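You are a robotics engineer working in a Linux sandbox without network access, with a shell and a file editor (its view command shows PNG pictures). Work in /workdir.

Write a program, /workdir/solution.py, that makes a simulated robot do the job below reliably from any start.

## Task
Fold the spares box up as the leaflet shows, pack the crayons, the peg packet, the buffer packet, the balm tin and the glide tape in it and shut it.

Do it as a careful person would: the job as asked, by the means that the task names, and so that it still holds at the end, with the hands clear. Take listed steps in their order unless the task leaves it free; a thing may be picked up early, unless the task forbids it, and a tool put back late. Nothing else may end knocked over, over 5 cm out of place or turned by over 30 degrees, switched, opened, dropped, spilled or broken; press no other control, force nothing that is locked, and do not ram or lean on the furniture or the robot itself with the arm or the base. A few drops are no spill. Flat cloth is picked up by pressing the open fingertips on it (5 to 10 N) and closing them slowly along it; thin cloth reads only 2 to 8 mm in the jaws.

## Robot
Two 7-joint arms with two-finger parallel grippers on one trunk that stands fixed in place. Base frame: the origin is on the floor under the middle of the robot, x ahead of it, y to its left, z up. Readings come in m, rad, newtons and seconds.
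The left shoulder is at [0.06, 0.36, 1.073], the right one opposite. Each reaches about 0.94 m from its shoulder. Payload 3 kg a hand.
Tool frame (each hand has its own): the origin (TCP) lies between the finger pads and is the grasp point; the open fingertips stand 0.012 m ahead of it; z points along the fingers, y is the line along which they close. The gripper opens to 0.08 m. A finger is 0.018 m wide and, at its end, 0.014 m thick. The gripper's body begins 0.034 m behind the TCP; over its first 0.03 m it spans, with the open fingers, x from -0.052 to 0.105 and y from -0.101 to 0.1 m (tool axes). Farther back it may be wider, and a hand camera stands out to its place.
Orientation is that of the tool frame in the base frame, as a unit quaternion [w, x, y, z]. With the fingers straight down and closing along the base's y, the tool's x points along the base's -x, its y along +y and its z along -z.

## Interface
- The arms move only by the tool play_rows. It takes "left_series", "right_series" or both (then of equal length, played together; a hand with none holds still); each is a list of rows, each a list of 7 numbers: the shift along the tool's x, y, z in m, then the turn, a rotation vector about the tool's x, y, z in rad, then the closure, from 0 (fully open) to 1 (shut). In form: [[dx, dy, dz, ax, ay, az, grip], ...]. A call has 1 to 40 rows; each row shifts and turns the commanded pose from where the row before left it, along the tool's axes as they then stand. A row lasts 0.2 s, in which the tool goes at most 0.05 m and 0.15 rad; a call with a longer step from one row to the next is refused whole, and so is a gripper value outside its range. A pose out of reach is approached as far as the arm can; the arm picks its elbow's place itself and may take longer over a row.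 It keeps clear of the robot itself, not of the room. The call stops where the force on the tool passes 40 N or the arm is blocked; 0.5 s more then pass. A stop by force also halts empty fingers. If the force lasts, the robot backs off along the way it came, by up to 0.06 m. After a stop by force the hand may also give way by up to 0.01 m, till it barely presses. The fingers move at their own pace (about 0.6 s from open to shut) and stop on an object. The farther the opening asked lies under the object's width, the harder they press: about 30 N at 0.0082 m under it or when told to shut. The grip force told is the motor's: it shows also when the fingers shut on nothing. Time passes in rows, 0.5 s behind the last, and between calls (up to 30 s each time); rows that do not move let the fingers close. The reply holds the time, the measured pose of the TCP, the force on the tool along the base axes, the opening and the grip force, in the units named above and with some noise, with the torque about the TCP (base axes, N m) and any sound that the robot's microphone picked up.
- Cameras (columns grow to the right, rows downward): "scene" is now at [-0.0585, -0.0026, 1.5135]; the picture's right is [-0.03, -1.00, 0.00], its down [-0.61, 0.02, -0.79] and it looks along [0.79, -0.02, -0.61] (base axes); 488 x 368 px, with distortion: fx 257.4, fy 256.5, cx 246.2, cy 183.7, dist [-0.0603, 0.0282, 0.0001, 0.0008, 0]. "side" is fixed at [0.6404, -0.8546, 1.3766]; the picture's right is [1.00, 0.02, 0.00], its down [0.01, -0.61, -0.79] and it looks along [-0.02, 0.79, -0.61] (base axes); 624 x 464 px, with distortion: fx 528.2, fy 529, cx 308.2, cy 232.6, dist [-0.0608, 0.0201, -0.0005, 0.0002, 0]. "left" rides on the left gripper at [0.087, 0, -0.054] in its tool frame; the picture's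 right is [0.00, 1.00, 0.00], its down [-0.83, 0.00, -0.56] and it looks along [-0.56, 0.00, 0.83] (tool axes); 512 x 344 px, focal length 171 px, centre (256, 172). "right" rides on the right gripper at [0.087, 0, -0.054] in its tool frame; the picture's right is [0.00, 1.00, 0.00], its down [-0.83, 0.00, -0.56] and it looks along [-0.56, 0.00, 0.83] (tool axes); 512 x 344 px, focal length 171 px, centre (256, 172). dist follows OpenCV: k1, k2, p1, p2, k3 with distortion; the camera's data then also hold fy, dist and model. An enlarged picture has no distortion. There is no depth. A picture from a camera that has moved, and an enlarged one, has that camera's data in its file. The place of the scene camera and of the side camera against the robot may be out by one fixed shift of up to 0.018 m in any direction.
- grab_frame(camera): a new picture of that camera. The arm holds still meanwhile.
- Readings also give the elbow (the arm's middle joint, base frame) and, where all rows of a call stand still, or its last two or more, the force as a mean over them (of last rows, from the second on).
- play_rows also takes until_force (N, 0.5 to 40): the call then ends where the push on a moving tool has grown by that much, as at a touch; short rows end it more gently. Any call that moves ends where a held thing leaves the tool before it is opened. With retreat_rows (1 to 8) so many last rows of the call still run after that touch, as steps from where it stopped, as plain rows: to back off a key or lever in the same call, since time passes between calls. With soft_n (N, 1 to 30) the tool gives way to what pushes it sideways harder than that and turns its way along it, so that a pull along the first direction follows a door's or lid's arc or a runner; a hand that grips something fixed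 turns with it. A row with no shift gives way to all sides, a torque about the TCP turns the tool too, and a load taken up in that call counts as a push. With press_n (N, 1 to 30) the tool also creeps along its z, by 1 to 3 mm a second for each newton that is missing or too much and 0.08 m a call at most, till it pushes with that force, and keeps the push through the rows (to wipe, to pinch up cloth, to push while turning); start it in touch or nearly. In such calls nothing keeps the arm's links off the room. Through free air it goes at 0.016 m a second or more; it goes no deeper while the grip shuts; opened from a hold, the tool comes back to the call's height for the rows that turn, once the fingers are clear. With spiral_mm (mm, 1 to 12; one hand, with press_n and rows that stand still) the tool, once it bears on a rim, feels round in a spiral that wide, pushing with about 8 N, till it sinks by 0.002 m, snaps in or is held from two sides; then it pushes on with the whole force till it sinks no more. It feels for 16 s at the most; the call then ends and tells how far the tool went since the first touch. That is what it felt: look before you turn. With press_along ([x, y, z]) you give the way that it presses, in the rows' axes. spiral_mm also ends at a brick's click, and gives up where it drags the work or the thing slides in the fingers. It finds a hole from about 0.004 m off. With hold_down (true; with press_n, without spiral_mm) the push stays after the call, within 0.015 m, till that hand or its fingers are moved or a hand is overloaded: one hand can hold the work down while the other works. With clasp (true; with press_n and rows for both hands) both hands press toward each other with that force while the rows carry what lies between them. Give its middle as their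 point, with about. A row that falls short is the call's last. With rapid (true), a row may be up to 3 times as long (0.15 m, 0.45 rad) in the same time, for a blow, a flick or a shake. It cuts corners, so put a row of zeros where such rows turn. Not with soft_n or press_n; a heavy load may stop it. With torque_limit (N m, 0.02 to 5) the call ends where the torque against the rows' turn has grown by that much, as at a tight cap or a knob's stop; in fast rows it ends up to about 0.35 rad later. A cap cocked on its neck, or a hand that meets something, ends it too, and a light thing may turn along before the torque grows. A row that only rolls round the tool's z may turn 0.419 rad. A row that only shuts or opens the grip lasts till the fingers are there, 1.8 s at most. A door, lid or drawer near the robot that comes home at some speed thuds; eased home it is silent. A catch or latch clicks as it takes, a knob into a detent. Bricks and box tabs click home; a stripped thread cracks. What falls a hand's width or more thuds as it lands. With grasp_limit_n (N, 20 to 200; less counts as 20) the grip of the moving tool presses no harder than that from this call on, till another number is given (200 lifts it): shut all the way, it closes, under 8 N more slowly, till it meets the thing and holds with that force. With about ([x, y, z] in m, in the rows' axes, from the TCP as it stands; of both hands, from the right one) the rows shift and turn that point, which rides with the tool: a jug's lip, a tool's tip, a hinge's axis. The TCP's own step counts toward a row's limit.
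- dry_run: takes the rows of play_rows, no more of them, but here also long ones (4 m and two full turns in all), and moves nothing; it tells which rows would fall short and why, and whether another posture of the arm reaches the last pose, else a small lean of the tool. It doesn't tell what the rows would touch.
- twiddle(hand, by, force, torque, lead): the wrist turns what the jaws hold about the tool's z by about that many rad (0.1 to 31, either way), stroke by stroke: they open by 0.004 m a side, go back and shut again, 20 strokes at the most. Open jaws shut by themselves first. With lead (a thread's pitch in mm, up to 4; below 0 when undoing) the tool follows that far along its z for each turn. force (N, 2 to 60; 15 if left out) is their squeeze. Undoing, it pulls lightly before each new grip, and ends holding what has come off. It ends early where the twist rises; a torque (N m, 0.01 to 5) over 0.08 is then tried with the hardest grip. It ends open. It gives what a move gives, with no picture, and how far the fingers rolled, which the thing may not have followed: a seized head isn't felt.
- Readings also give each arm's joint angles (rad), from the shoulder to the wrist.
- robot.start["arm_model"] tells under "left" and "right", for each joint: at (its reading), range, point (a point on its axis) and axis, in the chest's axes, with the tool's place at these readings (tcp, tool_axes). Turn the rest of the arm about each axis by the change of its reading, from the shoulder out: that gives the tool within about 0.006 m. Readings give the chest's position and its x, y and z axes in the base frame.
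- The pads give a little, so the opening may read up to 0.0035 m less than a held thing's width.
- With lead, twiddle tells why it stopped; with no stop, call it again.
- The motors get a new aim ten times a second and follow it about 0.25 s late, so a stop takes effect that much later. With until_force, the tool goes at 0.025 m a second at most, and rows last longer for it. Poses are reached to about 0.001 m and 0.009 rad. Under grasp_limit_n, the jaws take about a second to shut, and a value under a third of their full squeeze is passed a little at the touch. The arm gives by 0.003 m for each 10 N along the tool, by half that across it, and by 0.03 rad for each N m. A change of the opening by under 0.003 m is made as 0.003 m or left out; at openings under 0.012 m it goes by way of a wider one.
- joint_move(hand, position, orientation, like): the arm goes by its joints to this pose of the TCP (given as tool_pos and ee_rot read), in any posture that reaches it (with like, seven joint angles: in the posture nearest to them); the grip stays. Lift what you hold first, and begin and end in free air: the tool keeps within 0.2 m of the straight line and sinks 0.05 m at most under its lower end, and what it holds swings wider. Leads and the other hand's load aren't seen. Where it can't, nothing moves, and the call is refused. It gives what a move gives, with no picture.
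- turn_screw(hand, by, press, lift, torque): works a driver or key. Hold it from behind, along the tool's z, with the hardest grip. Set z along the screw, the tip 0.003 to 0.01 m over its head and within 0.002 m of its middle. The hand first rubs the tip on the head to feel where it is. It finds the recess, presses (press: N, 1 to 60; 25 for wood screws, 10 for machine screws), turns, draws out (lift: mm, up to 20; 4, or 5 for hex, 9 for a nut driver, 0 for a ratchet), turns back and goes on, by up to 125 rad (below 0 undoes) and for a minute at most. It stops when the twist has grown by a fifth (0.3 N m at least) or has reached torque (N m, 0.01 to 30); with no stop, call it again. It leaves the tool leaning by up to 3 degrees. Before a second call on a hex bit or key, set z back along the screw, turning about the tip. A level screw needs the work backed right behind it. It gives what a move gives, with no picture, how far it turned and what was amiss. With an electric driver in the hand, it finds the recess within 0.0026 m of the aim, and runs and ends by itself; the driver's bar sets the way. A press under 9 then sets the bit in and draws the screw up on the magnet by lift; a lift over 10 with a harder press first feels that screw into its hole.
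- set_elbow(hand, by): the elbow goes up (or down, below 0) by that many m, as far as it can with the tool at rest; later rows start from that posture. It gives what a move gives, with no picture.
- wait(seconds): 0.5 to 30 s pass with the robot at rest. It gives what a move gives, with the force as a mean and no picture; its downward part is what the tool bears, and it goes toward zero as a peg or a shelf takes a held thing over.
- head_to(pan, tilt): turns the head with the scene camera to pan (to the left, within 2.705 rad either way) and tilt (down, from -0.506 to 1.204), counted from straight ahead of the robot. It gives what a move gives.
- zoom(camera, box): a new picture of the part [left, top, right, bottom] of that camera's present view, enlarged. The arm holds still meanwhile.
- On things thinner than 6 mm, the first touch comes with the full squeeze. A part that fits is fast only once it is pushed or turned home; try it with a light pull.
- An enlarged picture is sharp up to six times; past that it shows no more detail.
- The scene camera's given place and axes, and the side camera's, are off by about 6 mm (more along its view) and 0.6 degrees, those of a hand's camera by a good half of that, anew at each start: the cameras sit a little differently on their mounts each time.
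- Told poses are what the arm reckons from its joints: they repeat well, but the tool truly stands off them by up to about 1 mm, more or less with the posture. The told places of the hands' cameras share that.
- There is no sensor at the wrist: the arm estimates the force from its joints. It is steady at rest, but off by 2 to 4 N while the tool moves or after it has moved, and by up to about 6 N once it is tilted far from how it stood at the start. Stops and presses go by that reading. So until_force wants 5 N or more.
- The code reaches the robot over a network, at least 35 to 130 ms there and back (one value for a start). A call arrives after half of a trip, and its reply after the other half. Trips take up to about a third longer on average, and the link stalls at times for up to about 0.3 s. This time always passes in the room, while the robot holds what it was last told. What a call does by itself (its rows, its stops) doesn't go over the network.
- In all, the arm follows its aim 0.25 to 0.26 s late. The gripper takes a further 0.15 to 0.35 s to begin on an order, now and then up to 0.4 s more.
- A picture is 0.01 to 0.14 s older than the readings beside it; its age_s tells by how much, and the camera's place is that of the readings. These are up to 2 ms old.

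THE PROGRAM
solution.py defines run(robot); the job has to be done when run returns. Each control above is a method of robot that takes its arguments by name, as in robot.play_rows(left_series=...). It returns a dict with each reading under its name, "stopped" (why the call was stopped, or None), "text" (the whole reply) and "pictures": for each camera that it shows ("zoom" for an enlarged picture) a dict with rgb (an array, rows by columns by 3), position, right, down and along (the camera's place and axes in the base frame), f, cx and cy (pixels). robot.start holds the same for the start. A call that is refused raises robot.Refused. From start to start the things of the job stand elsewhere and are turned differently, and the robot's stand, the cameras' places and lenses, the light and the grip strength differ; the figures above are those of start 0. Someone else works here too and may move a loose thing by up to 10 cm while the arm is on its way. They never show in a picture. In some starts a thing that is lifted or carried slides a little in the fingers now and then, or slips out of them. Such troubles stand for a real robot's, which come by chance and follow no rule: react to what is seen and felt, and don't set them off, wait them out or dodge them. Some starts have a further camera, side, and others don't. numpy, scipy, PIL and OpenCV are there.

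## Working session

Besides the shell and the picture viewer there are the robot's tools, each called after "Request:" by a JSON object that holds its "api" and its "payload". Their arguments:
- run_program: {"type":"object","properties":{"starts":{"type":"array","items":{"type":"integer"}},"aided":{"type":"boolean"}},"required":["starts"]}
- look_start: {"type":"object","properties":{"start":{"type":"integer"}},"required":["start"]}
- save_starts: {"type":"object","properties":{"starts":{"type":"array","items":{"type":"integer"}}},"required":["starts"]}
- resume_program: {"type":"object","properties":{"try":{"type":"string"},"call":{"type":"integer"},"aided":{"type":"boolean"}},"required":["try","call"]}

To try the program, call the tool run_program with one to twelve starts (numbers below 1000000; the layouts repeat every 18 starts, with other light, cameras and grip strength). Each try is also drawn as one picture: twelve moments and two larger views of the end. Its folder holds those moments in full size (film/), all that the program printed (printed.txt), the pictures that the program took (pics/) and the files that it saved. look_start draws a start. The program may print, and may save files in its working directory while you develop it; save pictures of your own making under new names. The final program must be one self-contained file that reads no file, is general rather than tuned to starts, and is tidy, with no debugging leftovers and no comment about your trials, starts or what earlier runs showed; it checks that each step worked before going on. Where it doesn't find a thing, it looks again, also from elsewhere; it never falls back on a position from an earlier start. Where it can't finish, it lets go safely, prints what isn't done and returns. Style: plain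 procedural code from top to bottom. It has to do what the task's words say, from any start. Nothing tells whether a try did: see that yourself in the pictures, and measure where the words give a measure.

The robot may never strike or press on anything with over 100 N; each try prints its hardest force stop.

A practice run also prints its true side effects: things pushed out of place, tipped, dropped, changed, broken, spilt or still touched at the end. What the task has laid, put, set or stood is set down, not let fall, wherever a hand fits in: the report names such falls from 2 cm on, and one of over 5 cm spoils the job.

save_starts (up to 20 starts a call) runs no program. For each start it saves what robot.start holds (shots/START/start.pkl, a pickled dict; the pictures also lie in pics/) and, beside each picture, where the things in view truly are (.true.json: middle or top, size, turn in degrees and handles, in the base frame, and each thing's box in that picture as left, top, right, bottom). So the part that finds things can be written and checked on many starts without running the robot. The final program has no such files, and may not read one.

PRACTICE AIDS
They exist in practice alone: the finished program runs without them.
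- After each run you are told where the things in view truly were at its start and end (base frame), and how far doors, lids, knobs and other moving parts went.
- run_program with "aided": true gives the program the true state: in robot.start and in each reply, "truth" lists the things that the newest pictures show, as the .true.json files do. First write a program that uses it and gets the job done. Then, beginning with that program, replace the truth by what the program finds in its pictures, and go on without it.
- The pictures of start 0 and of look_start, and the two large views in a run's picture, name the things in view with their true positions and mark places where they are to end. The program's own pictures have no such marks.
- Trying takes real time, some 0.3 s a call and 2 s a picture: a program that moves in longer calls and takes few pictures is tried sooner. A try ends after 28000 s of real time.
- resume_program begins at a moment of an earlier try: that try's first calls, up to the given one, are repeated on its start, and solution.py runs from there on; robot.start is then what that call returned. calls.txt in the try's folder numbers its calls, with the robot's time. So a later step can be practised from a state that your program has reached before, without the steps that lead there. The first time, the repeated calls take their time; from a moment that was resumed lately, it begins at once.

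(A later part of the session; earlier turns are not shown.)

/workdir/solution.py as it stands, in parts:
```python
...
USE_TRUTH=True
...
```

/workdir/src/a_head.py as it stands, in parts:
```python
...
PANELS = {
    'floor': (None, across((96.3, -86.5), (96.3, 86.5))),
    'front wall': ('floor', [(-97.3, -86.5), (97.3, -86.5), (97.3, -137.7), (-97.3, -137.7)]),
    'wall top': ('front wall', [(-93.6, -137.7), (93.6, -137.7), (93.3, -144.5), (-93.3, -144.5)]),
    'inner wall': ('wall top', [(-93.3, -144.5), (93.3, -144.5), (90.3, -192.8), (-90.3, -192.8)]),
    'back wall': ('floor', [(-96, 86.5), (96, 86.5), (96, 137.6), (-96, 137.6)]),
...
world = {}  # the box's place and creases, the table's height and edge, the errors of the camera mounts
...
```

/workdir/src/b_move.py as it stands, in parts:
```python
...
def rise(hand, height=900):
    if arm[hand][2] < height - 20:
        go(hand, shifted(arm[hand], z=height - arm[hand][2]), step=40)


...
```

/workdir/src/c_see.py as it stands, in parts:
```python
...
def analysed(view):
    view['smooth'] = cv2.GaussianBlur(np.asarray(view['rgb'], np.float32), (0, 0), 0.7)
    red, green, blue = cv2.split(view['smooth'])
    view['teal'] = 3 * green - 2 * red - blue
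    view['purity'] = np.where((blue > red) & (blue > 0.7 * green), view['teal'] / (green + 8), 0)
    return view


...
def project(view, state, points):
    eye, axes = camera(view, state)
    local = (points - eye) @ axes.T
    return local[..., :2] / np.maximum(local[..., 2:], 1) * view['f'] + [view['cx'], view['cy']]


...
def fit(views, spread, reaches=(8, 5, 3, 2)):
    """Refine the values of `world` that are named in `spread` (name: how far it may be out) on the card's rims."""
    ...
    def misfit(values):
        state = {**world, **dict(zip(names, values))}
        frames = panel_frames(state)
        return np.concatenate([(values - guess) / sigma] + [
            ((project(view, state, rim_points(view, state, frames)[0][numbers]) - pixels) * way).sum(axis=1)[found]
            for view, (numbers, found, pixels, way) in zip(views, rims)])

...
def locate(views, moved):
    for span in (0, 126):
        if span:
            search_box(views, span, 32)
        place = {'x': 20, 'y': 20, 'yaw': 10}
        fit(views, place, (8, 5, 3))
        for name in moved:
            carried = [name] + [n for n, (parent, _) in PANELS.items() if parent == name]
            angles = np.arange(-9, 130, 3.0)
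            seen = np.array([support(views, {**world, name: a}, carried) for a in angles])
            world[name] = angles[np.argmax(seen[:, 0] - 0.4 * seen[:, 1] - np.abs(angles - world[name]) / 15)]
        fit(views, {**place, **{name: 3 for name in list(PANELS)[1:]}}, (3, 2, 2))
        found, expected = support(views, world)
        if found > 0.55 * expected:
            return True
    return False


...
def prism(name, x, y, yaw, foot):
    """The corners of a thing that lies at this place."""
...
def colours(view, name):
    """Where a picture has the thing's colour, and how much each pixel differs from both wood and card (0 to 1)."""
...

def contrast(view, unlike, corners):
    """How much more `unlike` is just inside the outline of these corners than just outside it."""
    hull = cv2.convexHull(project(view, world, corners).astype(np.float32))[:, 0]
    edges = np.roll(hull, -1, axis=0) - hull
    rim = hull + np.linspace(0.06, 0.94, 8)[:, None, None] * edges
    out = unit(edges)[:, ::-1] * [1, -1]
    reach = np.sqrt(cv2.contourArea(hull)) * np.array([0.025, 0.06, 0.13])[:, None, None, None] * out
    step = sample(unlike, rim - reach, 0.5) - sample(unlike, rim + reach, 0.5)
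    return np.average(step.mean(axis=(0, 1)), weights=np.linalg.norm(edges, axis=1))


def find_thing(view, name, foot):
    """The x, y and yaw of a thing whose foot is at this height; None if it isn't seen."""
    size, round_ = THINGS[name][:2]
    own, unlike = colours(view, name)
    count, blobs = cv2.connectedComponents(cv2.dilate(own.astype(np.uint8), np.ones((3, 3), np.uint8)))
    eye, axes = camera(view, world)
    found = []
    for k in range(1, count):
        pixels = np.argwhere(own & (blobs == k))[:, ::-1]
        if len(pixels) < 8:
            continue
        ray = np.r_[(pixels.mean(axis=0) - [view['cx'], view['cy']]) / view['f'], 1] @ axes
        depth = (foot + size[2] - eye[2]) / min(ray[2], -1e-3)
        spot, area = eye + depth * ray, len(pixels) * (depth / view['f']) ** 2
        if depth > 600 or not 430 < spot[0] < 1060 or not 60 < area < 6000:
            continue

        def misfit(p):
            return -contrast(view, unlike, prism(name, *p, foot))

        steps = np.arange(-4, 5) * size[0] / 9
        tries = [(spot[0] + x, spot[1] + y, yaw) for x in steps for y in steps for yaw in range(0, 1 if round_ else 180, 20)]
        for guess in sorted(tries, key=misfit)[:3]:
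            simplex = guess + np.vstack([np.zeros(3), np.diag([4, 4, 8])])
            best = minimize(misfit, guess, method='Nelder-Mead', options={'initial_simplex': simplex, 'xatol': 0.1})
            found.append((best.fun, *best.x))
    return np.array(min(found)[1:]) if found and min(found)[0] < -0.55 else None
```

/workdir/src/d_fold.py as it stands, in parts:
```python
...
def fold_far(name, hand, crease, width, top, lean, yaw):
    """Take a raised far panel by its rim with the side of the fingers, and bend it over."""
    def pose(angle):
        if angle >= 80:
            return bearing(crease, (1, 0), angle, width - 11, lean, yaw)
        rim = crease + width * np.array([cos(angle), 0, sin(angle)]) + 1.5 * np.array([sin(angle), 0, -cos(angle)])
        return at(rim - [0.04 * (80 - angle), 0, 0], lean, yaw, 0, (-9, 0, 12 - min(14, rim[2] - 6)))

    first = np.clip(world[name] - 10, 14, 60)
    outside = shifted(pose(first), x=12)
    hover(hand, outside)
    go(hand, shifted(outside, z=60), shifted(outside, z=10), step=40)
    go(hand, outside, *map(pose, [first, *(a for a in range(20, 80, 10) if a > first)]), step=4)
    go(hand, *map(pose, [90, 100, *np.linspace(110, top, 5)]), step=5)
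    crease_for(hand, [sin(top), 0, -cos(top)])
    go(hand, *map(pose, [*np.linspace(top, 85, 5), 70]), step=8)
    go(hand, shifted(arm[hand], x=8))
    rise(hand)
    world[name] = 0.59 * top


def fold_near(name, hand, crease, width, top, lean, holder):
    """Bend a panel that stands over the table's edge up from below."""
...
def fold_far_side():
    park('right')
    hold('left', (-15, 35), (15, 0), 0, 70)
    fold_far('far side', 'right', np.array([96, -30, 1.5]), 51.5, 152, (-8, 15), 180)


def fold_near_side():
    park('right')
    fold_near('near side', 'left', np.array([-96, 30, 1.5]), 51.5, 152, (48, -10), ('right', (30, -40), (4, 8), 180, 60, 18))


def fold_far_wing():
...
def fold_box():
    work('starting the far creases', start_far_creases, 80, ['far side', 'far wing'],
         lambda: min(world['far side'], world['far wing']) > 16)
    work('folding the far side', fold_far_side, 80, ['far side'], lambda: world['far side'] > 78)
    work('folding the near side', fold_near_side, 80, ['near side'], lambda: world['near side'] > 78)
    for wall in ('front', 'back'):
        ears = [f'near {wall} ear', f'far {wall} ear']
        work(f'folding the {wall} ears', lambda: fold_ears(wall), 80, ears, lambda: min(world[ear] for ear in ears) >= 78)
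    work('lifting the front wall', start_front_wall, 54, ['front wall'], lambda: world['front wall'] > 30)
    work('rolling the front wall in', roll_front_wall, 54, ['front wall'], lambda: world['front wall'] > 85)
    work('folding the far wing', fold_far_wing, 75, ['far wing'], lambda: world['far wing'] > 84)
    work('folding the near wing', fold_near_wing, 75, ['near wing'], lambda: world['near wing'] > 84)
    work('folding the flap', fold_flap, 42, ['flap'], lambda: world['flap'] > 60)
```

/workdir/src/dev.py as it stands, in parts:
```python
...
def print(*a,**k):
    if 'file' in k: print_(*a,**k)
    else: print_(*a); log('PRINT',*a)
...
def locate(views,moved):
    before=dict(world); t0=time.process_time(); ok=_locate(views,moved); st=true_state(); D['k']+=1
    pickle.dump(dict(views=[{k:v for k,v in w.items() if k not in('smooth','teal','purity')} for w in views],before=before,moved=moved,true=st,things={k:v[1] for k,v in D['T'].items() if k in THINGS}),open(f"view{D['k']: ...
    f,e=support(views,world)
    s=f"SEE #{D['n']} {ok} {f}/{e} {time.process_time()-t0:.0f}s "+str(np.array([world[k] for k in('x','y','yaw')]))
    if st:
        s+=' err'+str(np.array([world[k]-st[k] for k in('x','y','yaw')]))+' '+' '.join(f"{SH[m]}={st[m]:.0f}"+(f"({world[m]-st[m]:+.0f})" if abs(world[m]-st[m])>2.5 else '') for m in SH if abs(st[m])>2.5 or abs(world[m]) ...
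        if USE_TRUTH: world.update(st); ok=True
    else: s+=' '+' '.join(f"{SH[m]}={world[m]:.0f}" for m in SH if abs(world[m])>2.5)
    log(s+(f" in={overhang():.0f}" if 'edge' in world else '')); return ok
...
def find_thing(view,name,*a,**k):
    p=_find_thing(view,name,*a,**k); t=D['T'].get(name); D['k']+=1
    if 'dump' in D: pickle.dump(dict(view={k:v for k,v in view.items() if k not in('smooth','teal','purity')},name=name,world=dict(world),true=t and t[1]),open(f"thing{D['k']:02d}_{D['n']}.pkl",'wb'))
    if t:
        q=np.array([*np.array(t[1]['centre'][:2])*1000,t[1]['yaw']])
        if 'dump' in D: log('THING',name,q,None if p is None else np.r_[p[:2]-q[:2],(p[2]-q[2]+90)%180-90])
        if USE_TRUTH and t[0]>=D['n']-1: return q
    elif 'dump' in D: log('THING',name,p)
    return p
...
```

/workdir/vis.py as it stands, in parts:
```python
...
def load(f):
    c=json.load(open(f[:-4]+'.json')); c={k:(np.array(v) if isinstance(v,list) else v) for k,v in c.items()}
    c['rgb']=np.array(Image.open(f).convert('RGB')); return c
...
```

```bash
cd /workdir && ls runs | tail -12 && ls runs/064_start4 | head -60 && cat w/tt.py && for r in 058_start4 062_start4 063_start4 064_start4; do echo == $r; grep -E '^(SEE|THING|PRINT|FAILED)' runs/$r/log.txt | cut -c1-220; done; nproc
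```

```text
056_start2
056_start4
057_start2
057_start4
058_start2
058_start4
059_start2
060_start2
061_start2
062_start4
063_start4
064_start4
calls.txt
film
film.png
log.txt
pics
printed.txt
solution.py
thing01_401.pkl
thing02_405.pkl
thing03_417.pkl
thing04_417.pkl
thing05_420.pkl
thing06_423.pkl
thing07_434.pkl
thing08_438.pkl
thing09_450.pkl
thing10_450.pkl
thing11_453.pkl
thing12_457.pkl
thing13_469.pkl
thing14_469.pkl
thing15_472.pkl
thing16_476.pkl
thing17_488.pkl
thing18_488.pkl
thing19_491.pkl
thing20_494.pkl
thing21_498.pkl
thing22_501.pkl
thing23_512.pkl
thing24_516.pkl
thing25_528.pkl
thing26_528.pkl
view27_534.pkl
view28_560.pkl
view29_570.pkl
import pickle,glob,sys,time,numpy as np,cv2
np.set_printoptions(precision=1,suppress=True)
exec(open('/workdir/src/a_head.py').read()+open('/workdir/src/c_see.py').read().replace("    return np.array(min(found)[1:]) if","    global LAST; LAST=-min(found)[0] if found else 0\n    return np.array(min(found)[1:]) if"))
for f in sorted(sum([glob.glob('/workdir/runs/'+a+'/thing*.pkl') for a in sys.argv[1:]],[]),key=lambda f:(f.split('/')[-2],int(f.split('_')[-1][:-4]))):
    d=pickle.load(open(f,'rb')); v=analysed(d['view']); world.update(d['world']); t=d['true']
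    if not t: continue
    t0=time.time(); p=find_thing(v,d['name'],t['centre'][2]*1000-t['size'][2]*500); q=np.r_[np.array(t['centre'][:2])*1000,t['yaw']]
    print(f[14:],d['name'],None if p is None else np.r_[p[:2]-q[:2],0 if THINGS[d['name']][1] else (p[2]-q[2]+90)%180-90],round(LAST,2),round(time.time()-t0,1))
== 058_start4
SEE #32 True 649/684 0s [714.4 -97.6   1.9] err[-0.6  0.9 -0.1] 
SEE #48 True 619/620 1s [ 604.3 -118.1    0.8] err[-0.4  0.7 -0.1]  in=85
SEE #70 True 539/540 3s [ 613.5 -116.9    2.8] err[-0.2  0.8 -0.2] sN=1(+3) sF=24 wF=22 in=94
SEE #86 True 513/514 1s [ 603.1 -118.4    0.5] err[-0.3  1.  -0.2] sN=1 sF=24 wF=22 in=83
SEE #111 True 514/518 2s [ 601.7 -118.1    0.5] err[-0.6  0.8 -0.1] sF=88 eFf=-15(-4) eFb=-17 wF=22 in=82
SEE #136 True 588/631 2s [ 603.3 -118.9   -0.1] err[-0.6  0.7 -0.1] sN=89 sF=88 eNf=-20(+20) eFf=-15(-4) eNb=-20(+19) eFb=-17 wF=22 in=84
SEE #168 True 625/640 3s [ 602.7 -118.2   -0.1] err[-0.4  0.7 -0.1] sN=88 sF=88 eNf=87 eFf=86 eNb=-20 eFb=-17 wF=22 in=83
SEE #200 True 617/627 2s [ 602.4 -119.4   -0.2] err[-0.4  0.6 -0.2] sN=88 sF=89 eNf=87 eFf=86 eNb=86 eFb=86 wF=22 in=83
SEE #214 True 619/630 1s [ 573.  -119.5   -0.2] err[-0.3  1.  -0.1] sN=88 sF=88 eNf=87 eFf=86 eNb=86(-3) eFb=86 wF=22 in=53
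SEE #236 True 603/614 2s [ 572.2 -119.4   -0.2] err[-0.3  0.5 -0.1] sN=88 sF=88 eNf=87 eFf=86 eNb=86(-3) eFb=86 h1=46 wF=22 in=52
SEE #273 True 496/679 1s [ 568.3 -135.7   -2.1] err[-0.4  0.6 -0.2] sN=90 sF=89 eNf=87 eFf=87 eNb=74(-3) eFb=74(-3) h1=52(+44) h2=56(+25) h3=40(+58) wF=22 in=49
SEE #287 True 541/546 1s [ 574.  -119.1   -0.4] err[-0.3  0.7 -0.2] sN=90 sF=89 eNf=87 eFf=86 eNb=74(-3) eFb=74 h1=52(+3) h2=56(-22) h3=40(+23) wF=22 in=54
PRINT Broke off while rolling the front wall in: stopped in row 8 (right hand): the force on the tool passed its limit at 44 N (the readings are from after the stop); the commanded pose is now the measured one
SEE #311 True 577/582 1s [ 576.8 -116.2   -0.2] err[-0.1  0.6 -0.2] sN=90 sF=89 eNf=87 eFf=86 eNb=70(-3) eFb=71(-3) h1=44(+3) h2=56(-12) h3=40(+12) wF=22 in=57
PRINT Broke off while rolling the front wall in: stopped in row 8 (right hand): the force on the tool passed its limit at 44 N (the readings are from after the stop); the commanded pose is now the measured one
SEE #335 True 617/624 1s [ 577.9 -114.     0.2] err[-0.3  0.8 -0.2] sN=90 sF=89 eNf=87 eFf=86 eNb=70(-3) eFb=71(-3) h1=43(+6) h2=56(-29) h3=40(+27) wF=22 in=58
PRINT Not done: rolling the front wall in did not work
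== 062_start4
SEE #269 True 561/589 2s [ 569.8 -120.2   -0.5] err[-0.5  2.3 -0.2] sN=90 sF=90 eNf=90(-3) eFf=90(-3) eNb=82 eFb=81 h1=90 h2=80(-27) h3=99 fl=0(-3) wF=22 in=50
SEE #283 True 661/689 1s [ 594.6 -117.2   -0.4] err[-0.7  2.5 -0.3] sN=90 sF=90 eNf=90 eFf=90 eNb=82 eFb=81 h1=90 h2=80(-34) h3=99 fl=0(-5) wF=22 in=75
SEE #308 True 648/675 2s [ 595.  -118.8    0. ] err[-0.2  0.9 -0. ] sN=90 sF=90 eNf=90 eFf=90 eNb=82(-3) eFb=81 h1=90(+4) h2=80(-34) h3=99 wF=92 in=75
SEE #333 True 582/613 2s [ 600.3 -117.6    1.2] err[-0.6  2.6 -0.2] sN=90 sF=90 eNf=90 eFf=90 eNb=82 eFb=81 h1=90 h2=80(-26) h3=99 h4=-0(-3) h5=0(+4) fl=1(-8) wN=93 wF=92 in=81
SEE #347 True 664/697 1s [ 567.6 -119.1   -0.1] err[ 0.1  0.9 -0. ] sN=90 sF=90 eNf=90 eFf=90 eNb=82(-3) eFb=81 h1=90(+3) h2=80(-33) h3=99 h4=-0(-4) h5=0(+5) wN=93 wF=92 in=47
PRINT Broke off while folding the flap: stopped in row 6 (left hand): the force on the tool passed its limit at 46 N (the readings are from after the stop); the commanded pose is now the measured one
SEE #369 True 663/694 2s [ 567.4 -119.    -0.2] err[-0.5  0.9 -0.1] sN=90 sF=90 eNf=90 eFf=90 eNb=82 eFb=81 h1=90(+3) h2=80(-34) h3=99 h4=-0(-3) h5=0(+4) wN=93 wF=92 in=48
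PRINT Broke off while folding the flap: stopped in row 5 (left hand): the force on the tool passed its limit at 40 N (the readings are from after the stop); the commanded pose is now the measured one
SEE #390 True 664/697 2s [ 567.2 -119.2   -0.2] err[-0.6  0.8 -0.2] sN=90 sF=90 eNf=90 eFf=90 eNb=82(-3) eFb=81 h1=90(+5) h2=80(-42) h3=99 h4=-0(-4) h5=0(+5) wN=93 wF=92 in=48
PRINT Broke off while folding the flap: stopped in row 5 (left hand): the force on the tool passed its limit at 40 N (the readings are from after the stop); the commanded pose is now the measured one
SEE #411 True 665/698 2s [ 567.5 -119.2   -0.2] err[-0.3  1.1 -0.2] sN=90 sF=90 eNf=90 eFf=90 eNb=82(-3) eFb=81 h1=90(+4) h2=80(-37) h3=99 h4=-0(-3) h5=0(+4) wN=93 wF=92 in=48
FAILED folding the flap did not work
== 063_start4
SEE #347 True 659/692 1s [ 566.4 -118.6   -0.3] err[-0.2  0.8 -0.1] sN=90 sF=90 eNf=90 eFf=90 eNb=82 eFb=81 h1=90(+4) h2=80(-34) h3=99 h4=-0(-4) h5=0(+5) wN=93 wF=92 in=47
PRINT Broke off while folding the flap: stopped in row 7 (left hand): the force on the tool passed its limit at 56 N (the readings are from after the stop); the commanded pose is now the measured one
SEE #371 True 661/695 2s [ 566.4 -118.5   -0.3] err[-0.1  1.1 -0.1] sN=90 sF=90 eNf=90 eFf=90 eNb=82 eFb=81 h1=90(+3) h2=80(-32) h3=99 h4=-0(-4) h5=0(+5) wN=93 wF=92 in=46
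SEE #398 True 534/554 2s [ 565.8 -117.8   -0.1] err[-0.1  2.8 -0.1] sN=90 sF=90 eNf=90 eFf=90 eNb=82 eFb=81 h1=90 h2=80(-20) h3=99 h4=-0(-3) h5=0(+3) fl=81 wN=93 wF=92 in=46
THING crayons [679. 300.  12.] None
THING crayons [679. 300.  12.] None
THING peg packet [840. 289. -74.] None
THING peg packet [840. 289. -74.] [0.9 2.2 0.3]
THING buffer packet [ 594. -396.  -84.] None
THING buffer packet [ 594. -396.  -84.] None
THING balm tin [ 715. -377.  -99.] [  0.6  -0.2 -78.3]
THING balm tin [ 715. -377.  -99.] [  1.4   0.8 -86. ]
THING glide tape [ 896. -306.  -77.] [  0.6   1.1 -42.3]
FAILED a pose is out of reach
== 064_start4
THING crayons [679. 300.  12.] None
THING crayons [679. 300.  12.] [0.6 1.1 0.8]
THING crayons [526. -65.  -1.] [1.8 2.4 0.4]
THING crayons [526. -65.  -1.] [1.4 2.6 0.6]
THING peg packet [840. 289. -74.] [4.7 2.4 3.6]
THING peg packet [840. 289. -74.] [-0.1  2.6  0.1]
THING peg packet [765. 340. -74.] [0.1 2.1 0. ]
THING peg packet [765. 340. -74.] [ 0.6  1.9 -0.3]
THING peg packet [604. -67.   0.] [ 3.3  1.5 -0.4]
THING peg packet [604. -67.   0.] [ 1.3  1.7 -0.3]
THING buffer packet [ 594. -396.  -84.] [-0.7  0.8 -0.6]
THING buffer packet [ 594. -396.  -84.] [-1.3  1.5 -0.9]
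THING buffer packet [ 567. -145.  -90.] [-4.3  3.5 -0.3]
THING buffer packet [ 567. -145.  -90.] [-3.7  4.2 -1.5]
THING balm tin [ 715. -377.  -99.] [  0.8   0.6 -72.3]
THING balm tin [ 715. -377.  -99.] [  0.4   1.  -81.8]
THING balm tin [ 511. -136.  -99.] [  1.8   0.8 -71.9]
THING balm tin [ 511. -136.  -99.] [  1.    0.9 -86.5]
THING glide tape [ 896. -306.  -77.] [ 1.8  1.2 82.9]
THING glide tape [ 865. -343.  -77.] [ 6.1 11.3 73.4]
PRINT Broke off while packing the glide tape: the glide tape is not where it was
THING glide tape [ 853. -358.  -77.] [-2.4  0.  80.1]
THING glide tape [ 853. -358.  -77.] [-2.8  0.8 88.5]
THING glide tape [ 764. -340.  -77.] [ -3.    0.4 -89.9]
THING glide tape [ 764. -340.  -77.] [-1.1  1.  76.3]
THING glide tape [ 621. -137.  -77.] None
THING glide tape [ 621. -137.  -77.] None
SEE #534 True 614/649 1s [ 565.9 -119.3   -0.1] err[ 0.   1.2 -0.2] sN=90 sF=90 eNf=90 eFf=90 eNb=82 eFb=81 h1=90 h2=80(-28) h3=99 h4=0(-3) h5=-0(+3) fl=81 wN=93 wF=92 in=46
SEE #560 True 661/710 2s [ 576.4 -113.5   -5.3] err[ 0.5  2.6 -0.1] sN=90 sF=90 eNf=90 eFf=90 eNb=89 eFb=89 h1=90 h2=80 h3=99 h4=87 h5=90(-3) fl=89 wN=93 wF=92 in=56
SEE #570 True 665/667 1s [ 645.4 -122.9   -5.6] err[-0.5 -0.  -0.2] sN=90 sF=90 eNf=90 eFf=90 eNb=89 eFb=89 h1=90(-6) h2=80 h3=99 h4=87 h5=88 fl=91 wN=93 wF=92 in=126
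2
```

View /workdir/start0/pics/000_side.png

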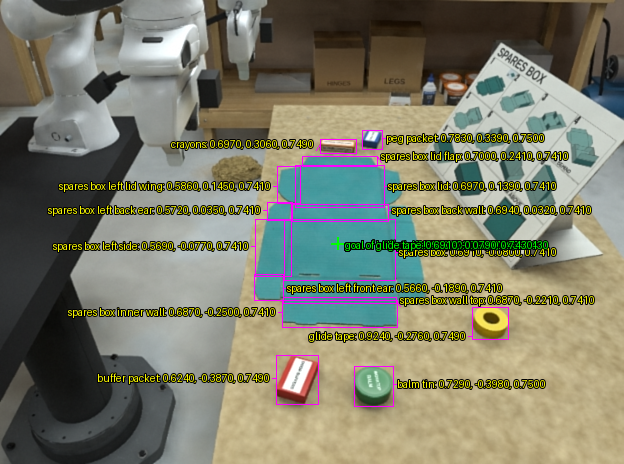

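```bash
cd /workdir && cat > w/sh.py <<'E'
import pickle,sys,numpy as np,cv2
exec(open('/workdir/src/a_head.py').read()+open('/workdir/src/c_see.py').read())
rows=[]
for f in sys.argv[1:]:
    d=pickle.load(open(f,'rb')); v=analysed(d['view']); world.update(d['world']); t=d['true']; n=d['name']
    own,un=colours(v,n)
    im=np.asarray(v['rgb']).copy()
    q=np.r_[np.array(t['centre'][:2])*1000,t['yaw']]
    P=project(v,world,prism(n,*q,t['centre'][2]*1000-t['size'][2]*500))
    c=P.mean(0).astype(int); r=max(int(np.ptp(P,axis=0).max()*0.9),30)
    def crop(a): 
        a=cv2.copyMakeBorder(a,300,300,300,300,cv2.BORDER_CONSTANT)
        return cv2.resize(a[c[1]-r+300:c[1]+r+300,c[0]-r+300:c[0]+r+300],(240,240),interpolation=cv2.INTER_CUBIC)
    a=crop(im); b=crop(np.dstack([own*255,un*255,un*255]).astype(np.uint8))
    h=cv2.convexHull(((P-c+r+.5)*120/r-.5).astype(np.float32)).astype(int); cv2.polylines(b,[h],True,(255,0,255),1)
    rows.append(np.vstack([a,b]))
cv2.imwrite('/workdir/w/a.png',np.hstack(rows)[...,::-1])
E
python3 w/sh.py runs/064_start4/thing{01_401,03_417,13_469,20_494,25_528}.pkl; python3 w/tt.py 064_start4 | cut -c1-100
```

```text
064_start4/thing01_401.pkl crayons None 0.24 0.1
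064_start4/thing02_405.pkl crayons [0.6 1.1 0.8] 0.73 0.4
064_start4/thing03_417.pkl crayons [1.4 2.6 0.6] 0.73 0.2
064_start4/thing04_417.pkl crayons [1.4 2.6 0.6] 0.73 0.2
064_start4/thing05_420.pkl peg packet [4.7 2.4 3.6] 0.71 0.2
064_start4/thing06_423.pkl peg packet [-0.1  2.6  0.1] 0.91 0.2
064_start4/thing07_434.pkl peg packet [0.1 2.1 0. ] 0.78 0.2
064_start4/thing08_438.pkl peg packet [ 0.6  1.9 -0.3] 0.96 0.1
064_start4/thing09_450.pkl peg packet [ 1.3  1.7 -0.3] 0.77 0.1
064_start4/thing10_450.pkl peg packet [ 1.3  1.7 -0.3] 0.77 0.1
064_start4/thing11_453.pkl buffer packet [-0.7  0.8 -0.6] 0.72 0.2
064_start4/thing12_457.pkl buffer packet [-1.3  1.5 -0.9] 0.88 0.2
064_start4/thing13_469.pkl buffer packet [-3.7  4.2 -1.5] 0.66 0.1
064_start4/thing14_469.pkl buffer packet [-3.7  4.2 -1.5] 0.66 0.1
064_start4/thing15_472.pkl balm tin [1.  0.6 0. ] 0.88 0.1
064_start4/thing16_476.pkl balm tin [0.7 0.9 0. ] 0.93 0.1
064_start4/thing18_488.pkl balm tin [1.1 0.9 0. ] 0.75 0.1
064_start4/thing17_488.pkl balm tin [1.1 0.9 0. ] 0.75 0.1
064_start4/thing19_491.pkl glide tape [2.2 1.3 0. ] 0.82 0.1
064_start4/thing20_494.pkl glide tape [ 5.5 11.3  0. ] 0.74 0.1
064_start4/thing21_498.pkl glide tape [-2.3 -0.4  0. ] 0.68 0.1
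064_start4/thing22_501.pkl glide tape [-2.9  0.9  0. ] 0.79 0.0
064_start4/thing23_512.pkl glide tape [-3.2  0.4  0. ] 0.7 0.1
064_start4/thing24_516.pkl glide tape [-0.8  1.   0. ] 0.88 0.1
064_start4/thing25_528.pkl glide tape None 0.47 0.1
064_start4/thing26_528.pkl glide tape None 0.47 0.1
```

View /workdir/w/a.png

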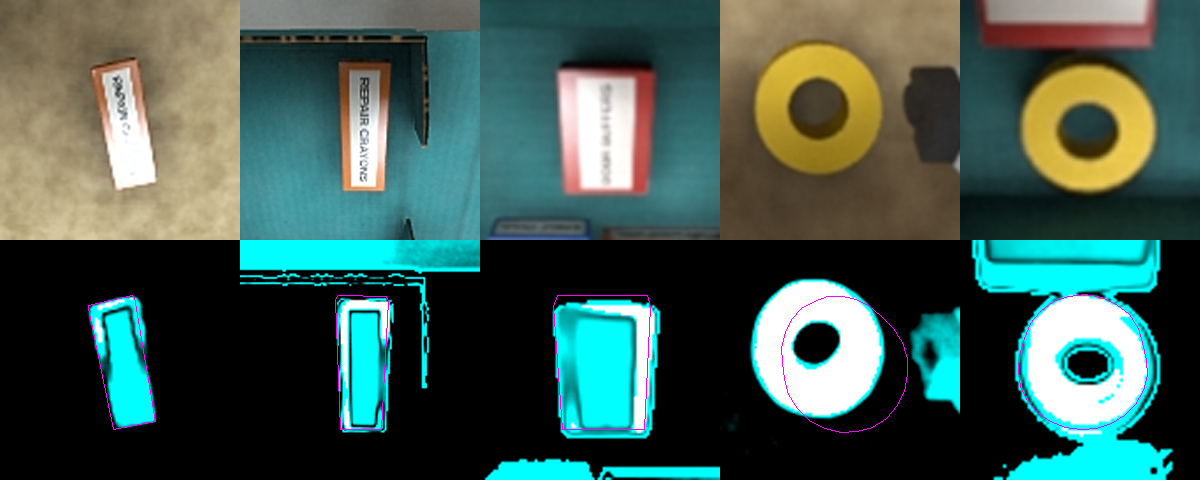

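```bash
cd /workdir && cat > w/dbg.py <<'E'
import pickle,sys,numpy as np,cv2
np.set_printoptions(precision=2,suppress=True,linewidth=200)
exec(open('/workdir/src/a_head.py').read()+open('/workdir/src/c_see.py').read())
for f in sys.argv[1:]:
    d=pickle.load(open(f,'rb')); v=analysed(d['view']); world.update(d['world']); t=d['true']; n=d['name']
    own,un=colours(v,n); q=np.r_[np.array(t['centre'][:2])*1000,t['yaw']]; foot=t['centre'][2]*1000-t['size'][2]*500
    print(n,contrast(v,un,prism(n,*q,foot)),own.sum())
    P=project(v,world,prism(n,*q,foot)); c=P.mean(0).astype(int); r=int(np.ptp(P[:,0])*.8)
    hsv=cv2.cvtColor(v['smooth']/255,cv2.COLOR_RGB2HSV)
    for y in (int(P[:,1].min()+6),):
        print(v['smooth'][y,c[0]-r:c[0]+r].T.astype(int)); print(hsv[y,c[0]-r:c[0]+r,0].astype(int)); print((100*hsv[y,c[0]-r:c[0]+r,1]).astype(int))
E
python3 w/dbg.py runs/064_start4/thing01_401.pkl; grep -n "leaflet" -il -r src | head; ls w | head -50
```

```text
crayons 0.69785047 186
[[121 120 119 119 116 114 112 111 111 111 124 132 140 148 154 156 160 164 168 173 179 186 195 207 211 187 185 178 141 117 111 113 118 123 126 128 132 137 140 143 147 149]
 [107 107 106 105 103 101  99  97  93  85  88  87  88  95 101 104 109 115 121 129 140 153 166 180 178 144 134 129 104  94  98 103 107 111 113 115 118 122 126 129 132 134]
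 [ 81  80  80  79  77  76  75  74  70  62  64  60  59  64  70  74  79  85  94 105 119 133 150 165 162 126 112 105  79  69  73  79  83  87  89  90  92  95  96  98 101 103]]
[39 39 39 39 39 40 39 37 32 28 24 22 21 22 22 22 22 22 21 21 21 21 22 21 19 17 18 20 24 31 39 41 41 40 39 39 39 39 40 41 40 40]
[33 32 33 33 33 32 32 33 36 43 48 54 57 56 54 52 50 47 44 39 33 28 23 20 22 32 39 40 43 40 34 30 29 29 29 29 30 30 31 31 31 31]
a.png
all_scene.png
b.png
cal.py
cal2.py
corr.py
dbg.py
map.py
o.py
o00.png
o03.png
o06.png
o10.png
o13.png
o17.png
ortho.npy
pack.py
sh.py
t.py
tt.py
```

```bash
cd /workdir && python3 - <<'E'
import re
def sub(f,a,b,c=1):
    s=open(f).read(); assert a in s,(f,a); open(f,'w').write(s.replace(a,b,c))
sub('src/c_see.py',"""        fit(views, {**place, **{name: 3 for name in list(PANELS)[1:]}}, (3, 2, 2))
""","""        standing = [name for name in PANELS if abs(world[name]) > 10 and name not in ('wall top', 'inner wall')]
        fit(views, {**place, **{name: 3 for name in {*standing, *moved}}}, (3, 2, 2))
""")
sub('src/c_see.py','''def contrast(view, unlike, corners):''','''def contrast(view, unlike, corners, blur=1):''')
sub('src/c_see.py','''reach = np.sqrt(cv2.contourArea(hull)) *''','''reach = blur * np.sqrt(cv2.contourArea(hull)) *''')
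sub('src/c_see.py','''        def misfit(p):
            return -contrast(view, unlike, prism(name, *p, foot))

        steps = np.arange(-4, 5) * size[0] / 9
''','''        def misfit(p, blur=1):
            return -contrast(view, unlike, prism(name, *p, foot), blur)

        steps = np.arange(-5, 6) * size[0] / 10
''')
sub('src/c_see.py','sorted(tries, key=misfit)[:3]','sorted(tries, key=lambda p: misfit(p, 2))[:3]')
sub('src/d_fold.py',"lambda: world['front wall'] > 85)","lambda: min(world['front wall'], world['inner wall']) > 80)")
sub('src/d_fold.py',"""    rise(hand)
    world[name] = 0.59 * top


def fold_near(""","""    rise(hand)
    world[name] = 0.59 * top


def fold_near(""")
sub('src/d_fold.py',"""    fold_far('far side', 'right', np.array([96, -30, 1.5]), 51.5, 152, (-8, 15), 180)
""","""    fold_far('far side', 'right', np.array([96, -30, 1.5]), 51.5, 152, (-8, 15), 180)
    world['far front ear'] = world['far back ear'] = -17
""")
sub('src/d_fold.py',"""('right', (30, -40), (4, 8), 180, 60, 18))
""","""('right', (30, -40), (4, 8), 180, 60, 18))
    world['near front ear'] = world['near back ear'] = -19
""")
sub('src/dev.py',"        if USE_TRUTH: world.update(st); ok=True","        if USE_TRUTH is True: world.update(st); ok=True")
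sub('src/dev.py',"        if USE_TRUTH and t[0]>=D['n']-1: return q","        if t[0]>=D['n']-1 and (USE_TRUTH is True or USE_TRUTH and p is None and 'dump' in D): return q")
open('B','w').write('''#!/bin/bash
# B truth|half|vis|final
cd /workdir; cat src/a_head.py src/b_move.py src/c_see.py src/d_fold.py src/e_pack.py > solution.py
[ $1 = final ] && exit
cat src/dev.py >> solution.py
case $1 in truth) echo "USE_TRUTH=True";; half) echo "USE_TRUTH=1";; *) echo "USE_TRUTH=False";; esac >> solution.py
''')
E
python3 w/tt.py 064_start4 063_start4| cut -c1-100 | grep -E 'None|crayons'; ./B half
```

```text
063_start4/thing04_400.pkl crayons [-0.7  0.4  1.2] 0.76 0.3
063_start4/thing05_405.pkl crayons [0.6 1.1 0.9] 0.74 0.4
064_start4/thing01_401.pkl crayons None 0.35 0.2
064_start4/thing02_405.pkl crayons [0.6 1.1 0.8] 0.73 0.6
064_start4/thing03_417.pkl crayons [1.4 2.6 0.6] 0.73 0.3
064_start4/thing04_417.pkl crayons [1.4 2.6 0.6] 0.73 0.3
064_start4/thing25_528.pkl glide tape None 0.47 0.1
064_start4/thing26_528.pkl glide tape None 0.47 0.1
```

Request:
{"api": "run_program", "payload": {"starts": [0,3,10,17], "aided": true}}

```text
start 0: the program ran to its end; ended at 772 s after 415 calls; force stops 2, the hardest at 45 N; side effects: none; picture: runs/065_start0/film.png
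truly, at the start (base frame, m): spares box middle [0.691, -0.08, 0.741], turned -2.0 degrees; crayons middle [0.697, 0.306, 0.749], turned -9.0 degrees; spares box inside top [0.691, -0.079, 0.743], turned -2.0 degrees; peg packet middle [0.783, 0.339, 0.75], turned -107.0 degrees; buffer packet middle [0.624, -0.387, 0.749], turned -107.0 degrees; balm tin middle [0.729, -0.398, 0.75], turned -85.0 degrees; glide tape middle [0.924, -0.276, 0.749], turned -65.0 degrees; spares box left lid wing middle [0.586, 0.145, 0.741], turned to 0.0 degrees (shut 90.0, open 0.0); spares box left back ear middle [0.572, 0.035, 0.741], turned to 0.0 degrees (shut 90.0, open 0.0); spares box lid middle [0.697, 0.139, 0.741], turned to 0.0 degrees (shut 90.0, open 0.0); spares box left front ear middle [0.566, -0.189, 0.741], turned to -0.0 degrees (shut 90.0, open 0.0); spares box lid flap middle [0.7, 0.241, 0.741], turned to 0.0 degrees (shut 90.0, open 0.0); spares box back wall middle [0.694, 0.032, 0.741], turned to -0.0 degrees (shut 90.0, open 0.0); spares box left side middle [0.569, -0.077, 0.741], turned to 0.0 degrees (shut 90.0, open 0.0); spares box inner wall middle [0.687, -0.25, 0.741], turned to -0.0 degrees (shut 90.0, open 0.0); spares box wall top middle [0.687, -0.221, 0.741], turned to -0.0 degrees (shut 90.0, open 0.0)
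truly, at the end (base frame, m): spares box middle [0.579, -0.119, 0.742], turned 0.0 degrees; crayons middle [0.697, 0.306, 0.749], turned -9.0 degrees; spares box inside top [0.579, -0.118, 0.743], turned 0.0 degrees; peg packet middle [0.783, 0.339, 0.75], turned -107.0 degrees; buffer packet middle [0.624, -0.387, 0.749], turned -107.0 degrees; balm tin middle [0.729, -0.398, 0.75], turned -85.0 degrees; glide tape middle [0.924, -0.276, 0.749], turned -65.0 degrees; spares box inner wall middle [0.579, -0.221, 0.791], turned to 61.0 degrees (shut 90.0, open 0.0); spares box wall top middle [0.579, -0.244, 0.778], turned to 55.5 degrees (shut 90.0, open 0.0); spares box right front ear middle [0.647, -0.204, 0.768], turned to 87.0 degrees (shut 90.0, open 0.0); spares box front wall middle [0.579, -0.225, 0.758], turned to 40.9 degrees (shut 90.0, open 0.0); spares box right lid wing middle [0.691, 0.103, 0.749], turned to 21.7 degrees (shut 90.0, open 0.0); spares box lid middle [0.58, 0.1, 0.741], turned to 0.1 degrees (shut 90.0, open 0.0); spares box left front ear middle [0.51, -0.204, 0.769], turned to 86.2 degrees (shut 90.0, open 0.0); spares box lid flap middle [0.581, 0.202, 0.742], turned to 0.1 degrees (shut 90.0, open 0.0); spares box right back ear middle [0.65, -0.027, 0.768], turned to 70.4 degrees (shut 90.0, open 0.0)
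truly, parts that move: spares box left lid wing turns from 90 (shut) to 0 (open) degrees: 0 at the start, 0 to 0 on the way, 0 at the end; spares box left back ear turns from 90 (shut) to 0 (open) degrees: 0 at the start, -25.4 to 144 on the way, 69 at the end; spares box lid turns from 90 (shut) to 0 (open) degrees: 0 at the start, 0 to 2.1 on the way, 0.1 at the end; spares box left front ear turns from 90 (shut) to 0 (open) degrees: -0 at the start, -25.5 to 145.9 on the way, 86.2 at the end; spares box lid flap turns from 90 (shut) to 0 (open) degrees: 0 at the start, 0 to 0.1 on the way, 0.1 at the end; spares box back wall turns from 90 (shut) to 0 (open) degrees: -0 at the start, -0.3 to 1.3 on the way, -0.1 at the end; spares box left side turns from 90 (shut) to 0 (open) degrees: 0 at the start, 0 to 145.4 on the way, 86.8 at the end; spares box inner wall turns from 90 (shut) to 0 (open) degrees: -0 at the start, -0 to 110.1 on the way, 61 at the end
Broke off while rolling the front wall in: stopped in row 7 (right hand): the force on the tool passed its limit at 44 N (the readings are from after the stop); the commanded pose is now the measured one
Broke off while rolling the front wall in: stopped in row 8 (right hand): the force on the tool passed its limit at 45 N (the readings are from after the stop); the commanded pose is now the measured one
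Not done: rolling the front wall in did not work

start 3: the program ran to its end; ended at 1076 s after 557 calls; force stops 1, the hardest at 162 N; side effects: none; picture: runs/065_start3/film.png
truly, at the start (base frame, m): spares box middle [0.704, -0.096, 0.741], turned 10.0 degrees; crayons middle [0.773, 0.361, 0.749], turned -9.0 degrees; spares box inside top [0.703, -0.094, 0.743], turned 10.0 degrees; peg packet middle [0.825, 0.271, 0.75], turned -44.0 degrees; buffer packet middle [0.599, -0.388, 0.749], turned -117.0 degrees; balm tin middle [0.735, -0.393, 0.75], turned -52.0 degrees; glide tape middle [0.938, -0.289, 0.749], turned -115.0 degrees; spares box lid flap middle [0.648, 0.221, 0.741], turned to 0.0 degrees (shut 90.0, open 0.0); spares box lid middle [0.666, 0.12, 0.741], turned to 0.0 degrees (shut 90.0, open 0.0); spares box left front ear middle [0.603, -0.228, 0.741], turned to -0.0 degrees (shut 90.0, open 0.0); spares box left lid wing middle [0.555, 0.104, 0.741], turned to 0.0 degrees (shut 90.0, open 0.0); spares box right lid wing middle [0.776, 0.142, 0.741], turned to 0.0 degrees (shut 90.0, open 0.0); spares box back wall middle [0.684, 0.015, 0.741], turned to -0.0 degrees (shut 90.0, open 0.0); spares box inner wall middle [0.733, -0.263, 0.741], turned to -0.0 degrees (shut 90.0, open 0.0); spares box wall top middle [0.728, -0.235, 0.741], turned to -0.0 degrees (shut 90.0, open 0.0); spares box front wall middle [0.723, -0.207, 0.741], turned to -0.0 degrees (shut 90.0, open 0.0)
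truly, at the end (base frame, m): spares box middle [0.562, -0.12, 0.741], turned 0.0 degrees; crayons middle [0.524, -0.066, 0.752], turned 1.0 degrees; spares box inside top [0.562, -0.118, 0.743], turned 0.0 degrees; peg packet middle [0.603, -0.068, 0.753], turned 0.0 degrees; buffer packet middle [0.563, -0.145, 0.752], turned -90.0 degrees; balm tin middle [0.507, -0.137, 0.753], turned -54.0 degrees; glide tape middle [0.948, -0.198, 0.749], turned -113.0 degrees; spares box lid flap middle [0.562, 0.184, 0.762], turned to 82.5 degrees (shut 90.0, open 0.0); spares box right side middle [0.658, -0.12, 0.767], turned to 91.2 degrees (shut 90.0, open 0.0); spares box right front ear middle [0.629, -0.203, 0.766], turned to 89.6 degrees (shut 90.0, open 0.0); spares box leaflet middle [1.03, 0.057, 0.873], turned -89.0 degrees; spares box left lid wing middle [0.471, 0.103, 0.761], turned to 93.1 degrees (shut 90.0, open 0.0); spares box wall top middle [0.562, -0.203, 0.793], turned to 80.5 degrees (shut 90.0, open 0.0); spares box lid middle [0.562, 0.1, 0.741], turned to -0.0 degrees (shut 90.0, open 0.0); spares box right back ear middle [0.63, -0.031, 0.766], turned to 79.6 degrees (shut 90.0, open 0.0); spares box front wall middle [0.562, -0.207, 0.767], turned to 89.5 degrees (shut 90.0, open 0.0)
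truly, parts that move: spares box lid flap turns from 90 (shut) to 0 (open) degrees: 0 at the start, 0 to 140.9 on the way, 82.5 at the end; spares box lid turns from 90 (shut) to 0 (open) degrees: 0 at the start, 0 to 2.2 on the way, -0 at the end; spares box left front ear turns from 90 (shut) to 0 (open) degrees: -0 at the start, -20.3 to 146.5 on the way, 89.6 at the end; spares box left lid wing turns from 90 (shut) to 0 (open) degrees: 0 at the start, 0 to 156.2 on the way, 93.1 at the end; spares box right lid wing turns from 90 (shut) to 0 (open) degrees: 0 at the start, 0 to 155.1 on the way, 92.3 at the end; spares box back wall turns from 90 (shut) to 0 (open) degrees: -0 at the start, -1 to 1 on the way, 0 at the end; spares box inner wall turns from 90 (shut) to 0 (open) degrees: -0 at the start, -0 to 110.1 on the way, 98.6 at the end; spares box wall top turns from 90 (shut) to 0 (open) degrees: -0 at the start, -0.1 to 98 on the way, 80.5 at the end
Broke off while folding the far wing: stopped in row 4 (right hand): the force on the tool passed its limit at 162 N (the readings are from after the stop); the commanded pose is now the measured one
Broke off while packing the balm tin: stopped in row 3 (right hand): the held thing left the tool; the commanded pose is now the measured one
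Broke off while packing the glide tape: the glide tape is not where it was
Broke off while packing the glide tape: a pose is out of reach
Broke off while packing the glide tape: a pose is out of reach
Broke off while packing the glide tape: a pose is out of reach
Broke off while packing the glide tape: a pose is out of reach
Broke off while packing the glide tape: a pose is out of reach
Not done: the glide tape is not in the box

start 10: the program ran to its end; ended at 1112 s after 581 calls; force stops 0; side effects: none; picture: runs/065_start10/film.png
truly, at the start (base frame, m): spares box middle [0.7, -0.141, 0.741], turned 13.0 degrees; crayons middle [0.633, 0.312, 0.749], turned -14.0 degrees; spares box inside top [0.7, -0.139, 0.743], turned 13.0 degrees; peg packet middle [0.859, 0.352, 0.75], turned -85.0 degrees; buffer packet middle [0.643, -0.421, 0.749], turned -119.0 degrees; balm tin middle [0.728, -0.405, 0.75], turned -76.0 degrees; glide tape middle [0.911, -0.278, 0.749], turned -112.0 degrees; spares box lid flap middle [0.628, 0.173, 0.741], turned to 0.0 degrees (shut 90.0, open 0.0); spares box left lid wing middle [0.541, 0.051, 0.741], turned to 0.0 degrees (shut 90.0, open 0.0); spares box lid middle [0.651, 0.073, 0.741], turned to 0.0 degrees (shut 90.0, open 0.0); spares box left front ear middle [0.606, -0.278, 0.741], turned to -0.0 degrees (shut 90.0, open 0.0); spares box right lid wing middle [0.759, 0.101, 0.741], turned to 0.0 degrees (shut 90.0, open 0.0); spares box wall top middle [0.731, -0.279, 0.741], turned to -0.0 degrees (shut 90.0, open 0.0); spares box front wall middle [0.725, -0.25, 0.741], turned to -0.0 degrees (shut 90.0, open 0.0); spares box left side middle [0.581, -0.168, 0.741], turned to 0.0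 degrees (shut 90.0, open 0.0); spares box inner wall middle [0.738, -0.306, 0.741], turned to -0.0 degrees (shut 90.0, open 0.0)
truly, at the end (base frame, m): spares box middle [0.648, -0.122, 0.741], turned -2.0 degrees; crayons middle [0.612, -0.065, 0.752], turned -4.0 degrees; spares box inside top [0.648, -0.12, 0.743], turned -2.0 degrees; peg packet middle [0.69, -0.07, 0.753], turned -3.0 degrees; buffer packet middle [0.648, -0.149, 0.752], turned -93.0 degrees; balm tin middle [0.592, -0.136, 0.753], turned -82.0 degrees; glide tape middle [0.703, -0.141, 0.752], turned -115.0 degrees; spares box lid flap middle [0.659, 0.149, 0.843], turned to 84.3 degrees (shut 90.0, open 0.0); spares box wall top middle [0.644, -0.205, 0.793], turned to 80.1 degrees (shut 90.0, open 0.0); spares box lid middle [0.656, 0.087, 0.784], turned to 26.5 degrees (shut 90.0, open 0.0); spares box right lid wing middle [0.747, 0.076, 0.803], turned to 93.7 degrees (shut 90.0, open 0.0); spares box left lid wing middle [0.565, 0.084, 0.803], turned to 92.6 degrees (shut 90.0, open 0.0); spares box front wall middle [0.644, -0.208, 0.767], turned to 89.5 degrees (shut 90.0, open 0.0); spares box inner wall middle [0.645, -0.201, 0.769], turned to 99.0 degrees (shut 90.0, open 0.0); spares box right front ear middle [0.712, -0.208, 0.768], turned to 89.6 degrees (shut 90.0, open 0.0); spares box left front ear middle [0.577, -0.202, 0.767], turned to 89.6 degrees (shut 90.0, open 0.0)
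truly, parts that move: spares box lid flap turns from 90 (shut) to 0 (open) degrees: 0 at the start, 0 to 141.5 on the way, 84.3 at the end; spares box left lid wing turns from 90 (shut) to 0 (open) degrees: 0 at the start, 0 to 155.5 on the way, 92.6 at the end; spares box lid turns from 90 (shut) to 0 (open) degrees: 0 at the start, 0 to 27.9 on the way, 26.5 at the end; spares box left front ear turns from 90 (shut) to 0 (open) degrees: -0 at the start, -20 to 146.3 on the way, 89.6 at the end; spares box right lid wing turns from 90 (shut) to 0 (open) degrees: 0 at the start, 0 to 158.6 on the way, 93.7 at the end; spares box wall top turns from 90 (shut) to 0 (open) degrees: -0 at the start, -0.1 to 98.1 on the way, 80.1 at the end; spares box front wall turns from 90 (shut) to 0 (open) degrees: -0 at the start, -0.1 to 90.5 on the way, 89.5 at the end; spares box left side turns from 90 (shut) to 0 (open) degrees: 0 at the start, 0 to 143.4 on the way, 90 at the end
Broke off while packing the balm tin: stopped in row 3 (right hand): the held thing left the tool; the commanded pose is now the measured one

start 17: the program ran to its end; ended at 746 s after 411 calls; force stops 3, the hardest at 46 N; side effects: none; picture: runs/065_start17/film.png
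truly, at the start (base frame, m): spares box middle [0.724, -0.138, 0.741], turned 12.0 degrees; crayons middle [0.616, 0.316, 0.749], turned 8.0 degrees; spares box inside top [0.723, -0.137, 0.743], turned 12.0 degrees; peg packet middle [0.777, 0.308, 0.75], turned -76.0 degrees; buffer packet middle [0.607, -0.398, 0.749], turned -118.0 degrees; balm tin middle [0.735, -0.375, 0.75], turned -75.0 degrees; glide tape middle [0.926, -0.282, 0.749], turned -57.0 degrees; spares box left front ear middle [0.628, -0.274, 0.741], turned to -0.0 degrees (shut 90.0, open 0.0); spares box left side middle [0.604, -0.164, 0.741], turned to 0.0 degrees (shut 90.0, open 0.0); spares box left lid wing middle [0.567, 0.056, 0.741], turned to 0.0 degrees (shut 90.0, open 0.0); spares box lid flap middle [0.656, 0.176, 0.741], turned to 0.0 degrees (shut 90.0, open 0.0); spares box left back ear middle [0.581, -0.055, 0.741], turned to 0.0 degrees (shut 90.0, open 0.0); spares box lid middle [0.677, 0.076, 0.741], turned to 0.0 degrees (shut 90.0, open 0.0); spares box front wall middle [0.747, -0.248, 0.741], turned to -0.0 degrees (shut 90.0, open 0.0); spares box wall top middle [0.753, -0.276, 0.741], turned to -0.0 degrees (shut 90.0, open 0.0); spares box inner wall middle [0.759, -0.304, 0.741], turned to -0.0 degrees (shut 90.0, open 0.0)
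truly, at the end (base frame, m): spares box middle [0.573, -0.117, 0.742], turned 0.0 degrees; crayons middle [0.616, 0.316, 0.749], turned 8.0 degrees; spares box inside top [0.573, -0.115, 0.743], turned 0.0 degrees; peg packet middle [0.777, 0.308, 0.75], turned -76.0 degrees; buffer packet middle [0.607, -0.398, 0.749], turned -118.0 degrees; balm tin middle [0.735, -0.375, 0.75], turned -75.0 degrees; glide tape middle [0.926, -0.282, 0.749], turned -57.0 degrees; spares box inner wall middle [0.573, -0.217, 0.792], turned to 60.6 degrees (shut 90.0, open 0.0); spares box wall top middle [0.572, -0.241, 0.779], turned to 55.5 degrees (shut 90.0, open 0.0); spares box right front ear middle [0.64, -0.202, 0.768], turned to 86.5 degrees (shut 90.0, open 0.0); spares box front wall middle [0.573, -0.223, 0.759], turned to 41.8 degrees (shut 90.0, open 0.0); spares box right lid wing middle [0.684, 0.105, 0.749], turned to 21.3 degrees (shut 90.0, open 0.0); spares box lid middle [0.574, 0.103, 0.741], turned to 0.0 degrees (shut 90.0, open 0.0); spares box left front ear middle [0.503, -0.202, 0.769], turned to 86.4 degrees (shut 90.0, open 0.0); spares box lid flap middle [0.574, 0.205, 0.742], turned to 0.0 degrees (shut 90.0, open 0.0); spares box right side middle [0.67, -0.117, 0.767], turned to 89.0 degrees (shut 90.0, open 0.0)
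truly, parts that move: spares box left front ear turns from 90 (shut) to 0 (open) degrees: -0 at the start, -17.4 to 146 on the way, 86.4 at the end; spares box left side turns from 90 (shut) to 0 (open) degrees: 0 at the start, 0 to 142.4 on the way, 84.9 at the end; spares box left lid wing turns from 90 (shut) to 0 (open) degrees: 0 at the start, 0 to 0 on the way, 0 at the end; spares box lid flap turns from 90 (shut) to 0 (open) degrees: 0 at the start, 0 to 0.1 on the way, 0 at the end; spares box left back ear turns from 90 (shut) to 0 (open) degrees: 0 at the start, -17.4 to 145.7 on the way, 69.8 at the end; spares box lid turns from 90 (shut) to 0 (open) degrees: 0 at the start, 0 to 1.8 on the way, 0 at the end; spares box front wall turns from 90 (shut) to 0 (open) degrees: -0 at the start, -0.3 to 90.5 on the way, 41.8 at the end; spares box wall top turns from 90 (shut) to 0 (open) degrees: -0 at the start, -0.2 to 97.8 on the way, 55.5 at the end
Broke off while rolling the front wall in: stopped in row 7 (right hand): the force on the tool passed its limit at 46 N (the readings are from after the stop); the commanded pose is now the measured one
Broke off while rolling the front wall in: stopped in row 7 (right hand): the force on the tool passed its limit at 43 N (the readings are from after the stop); the commanded pose is now the measured one
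Not done: rolling the front wall in did not work
```

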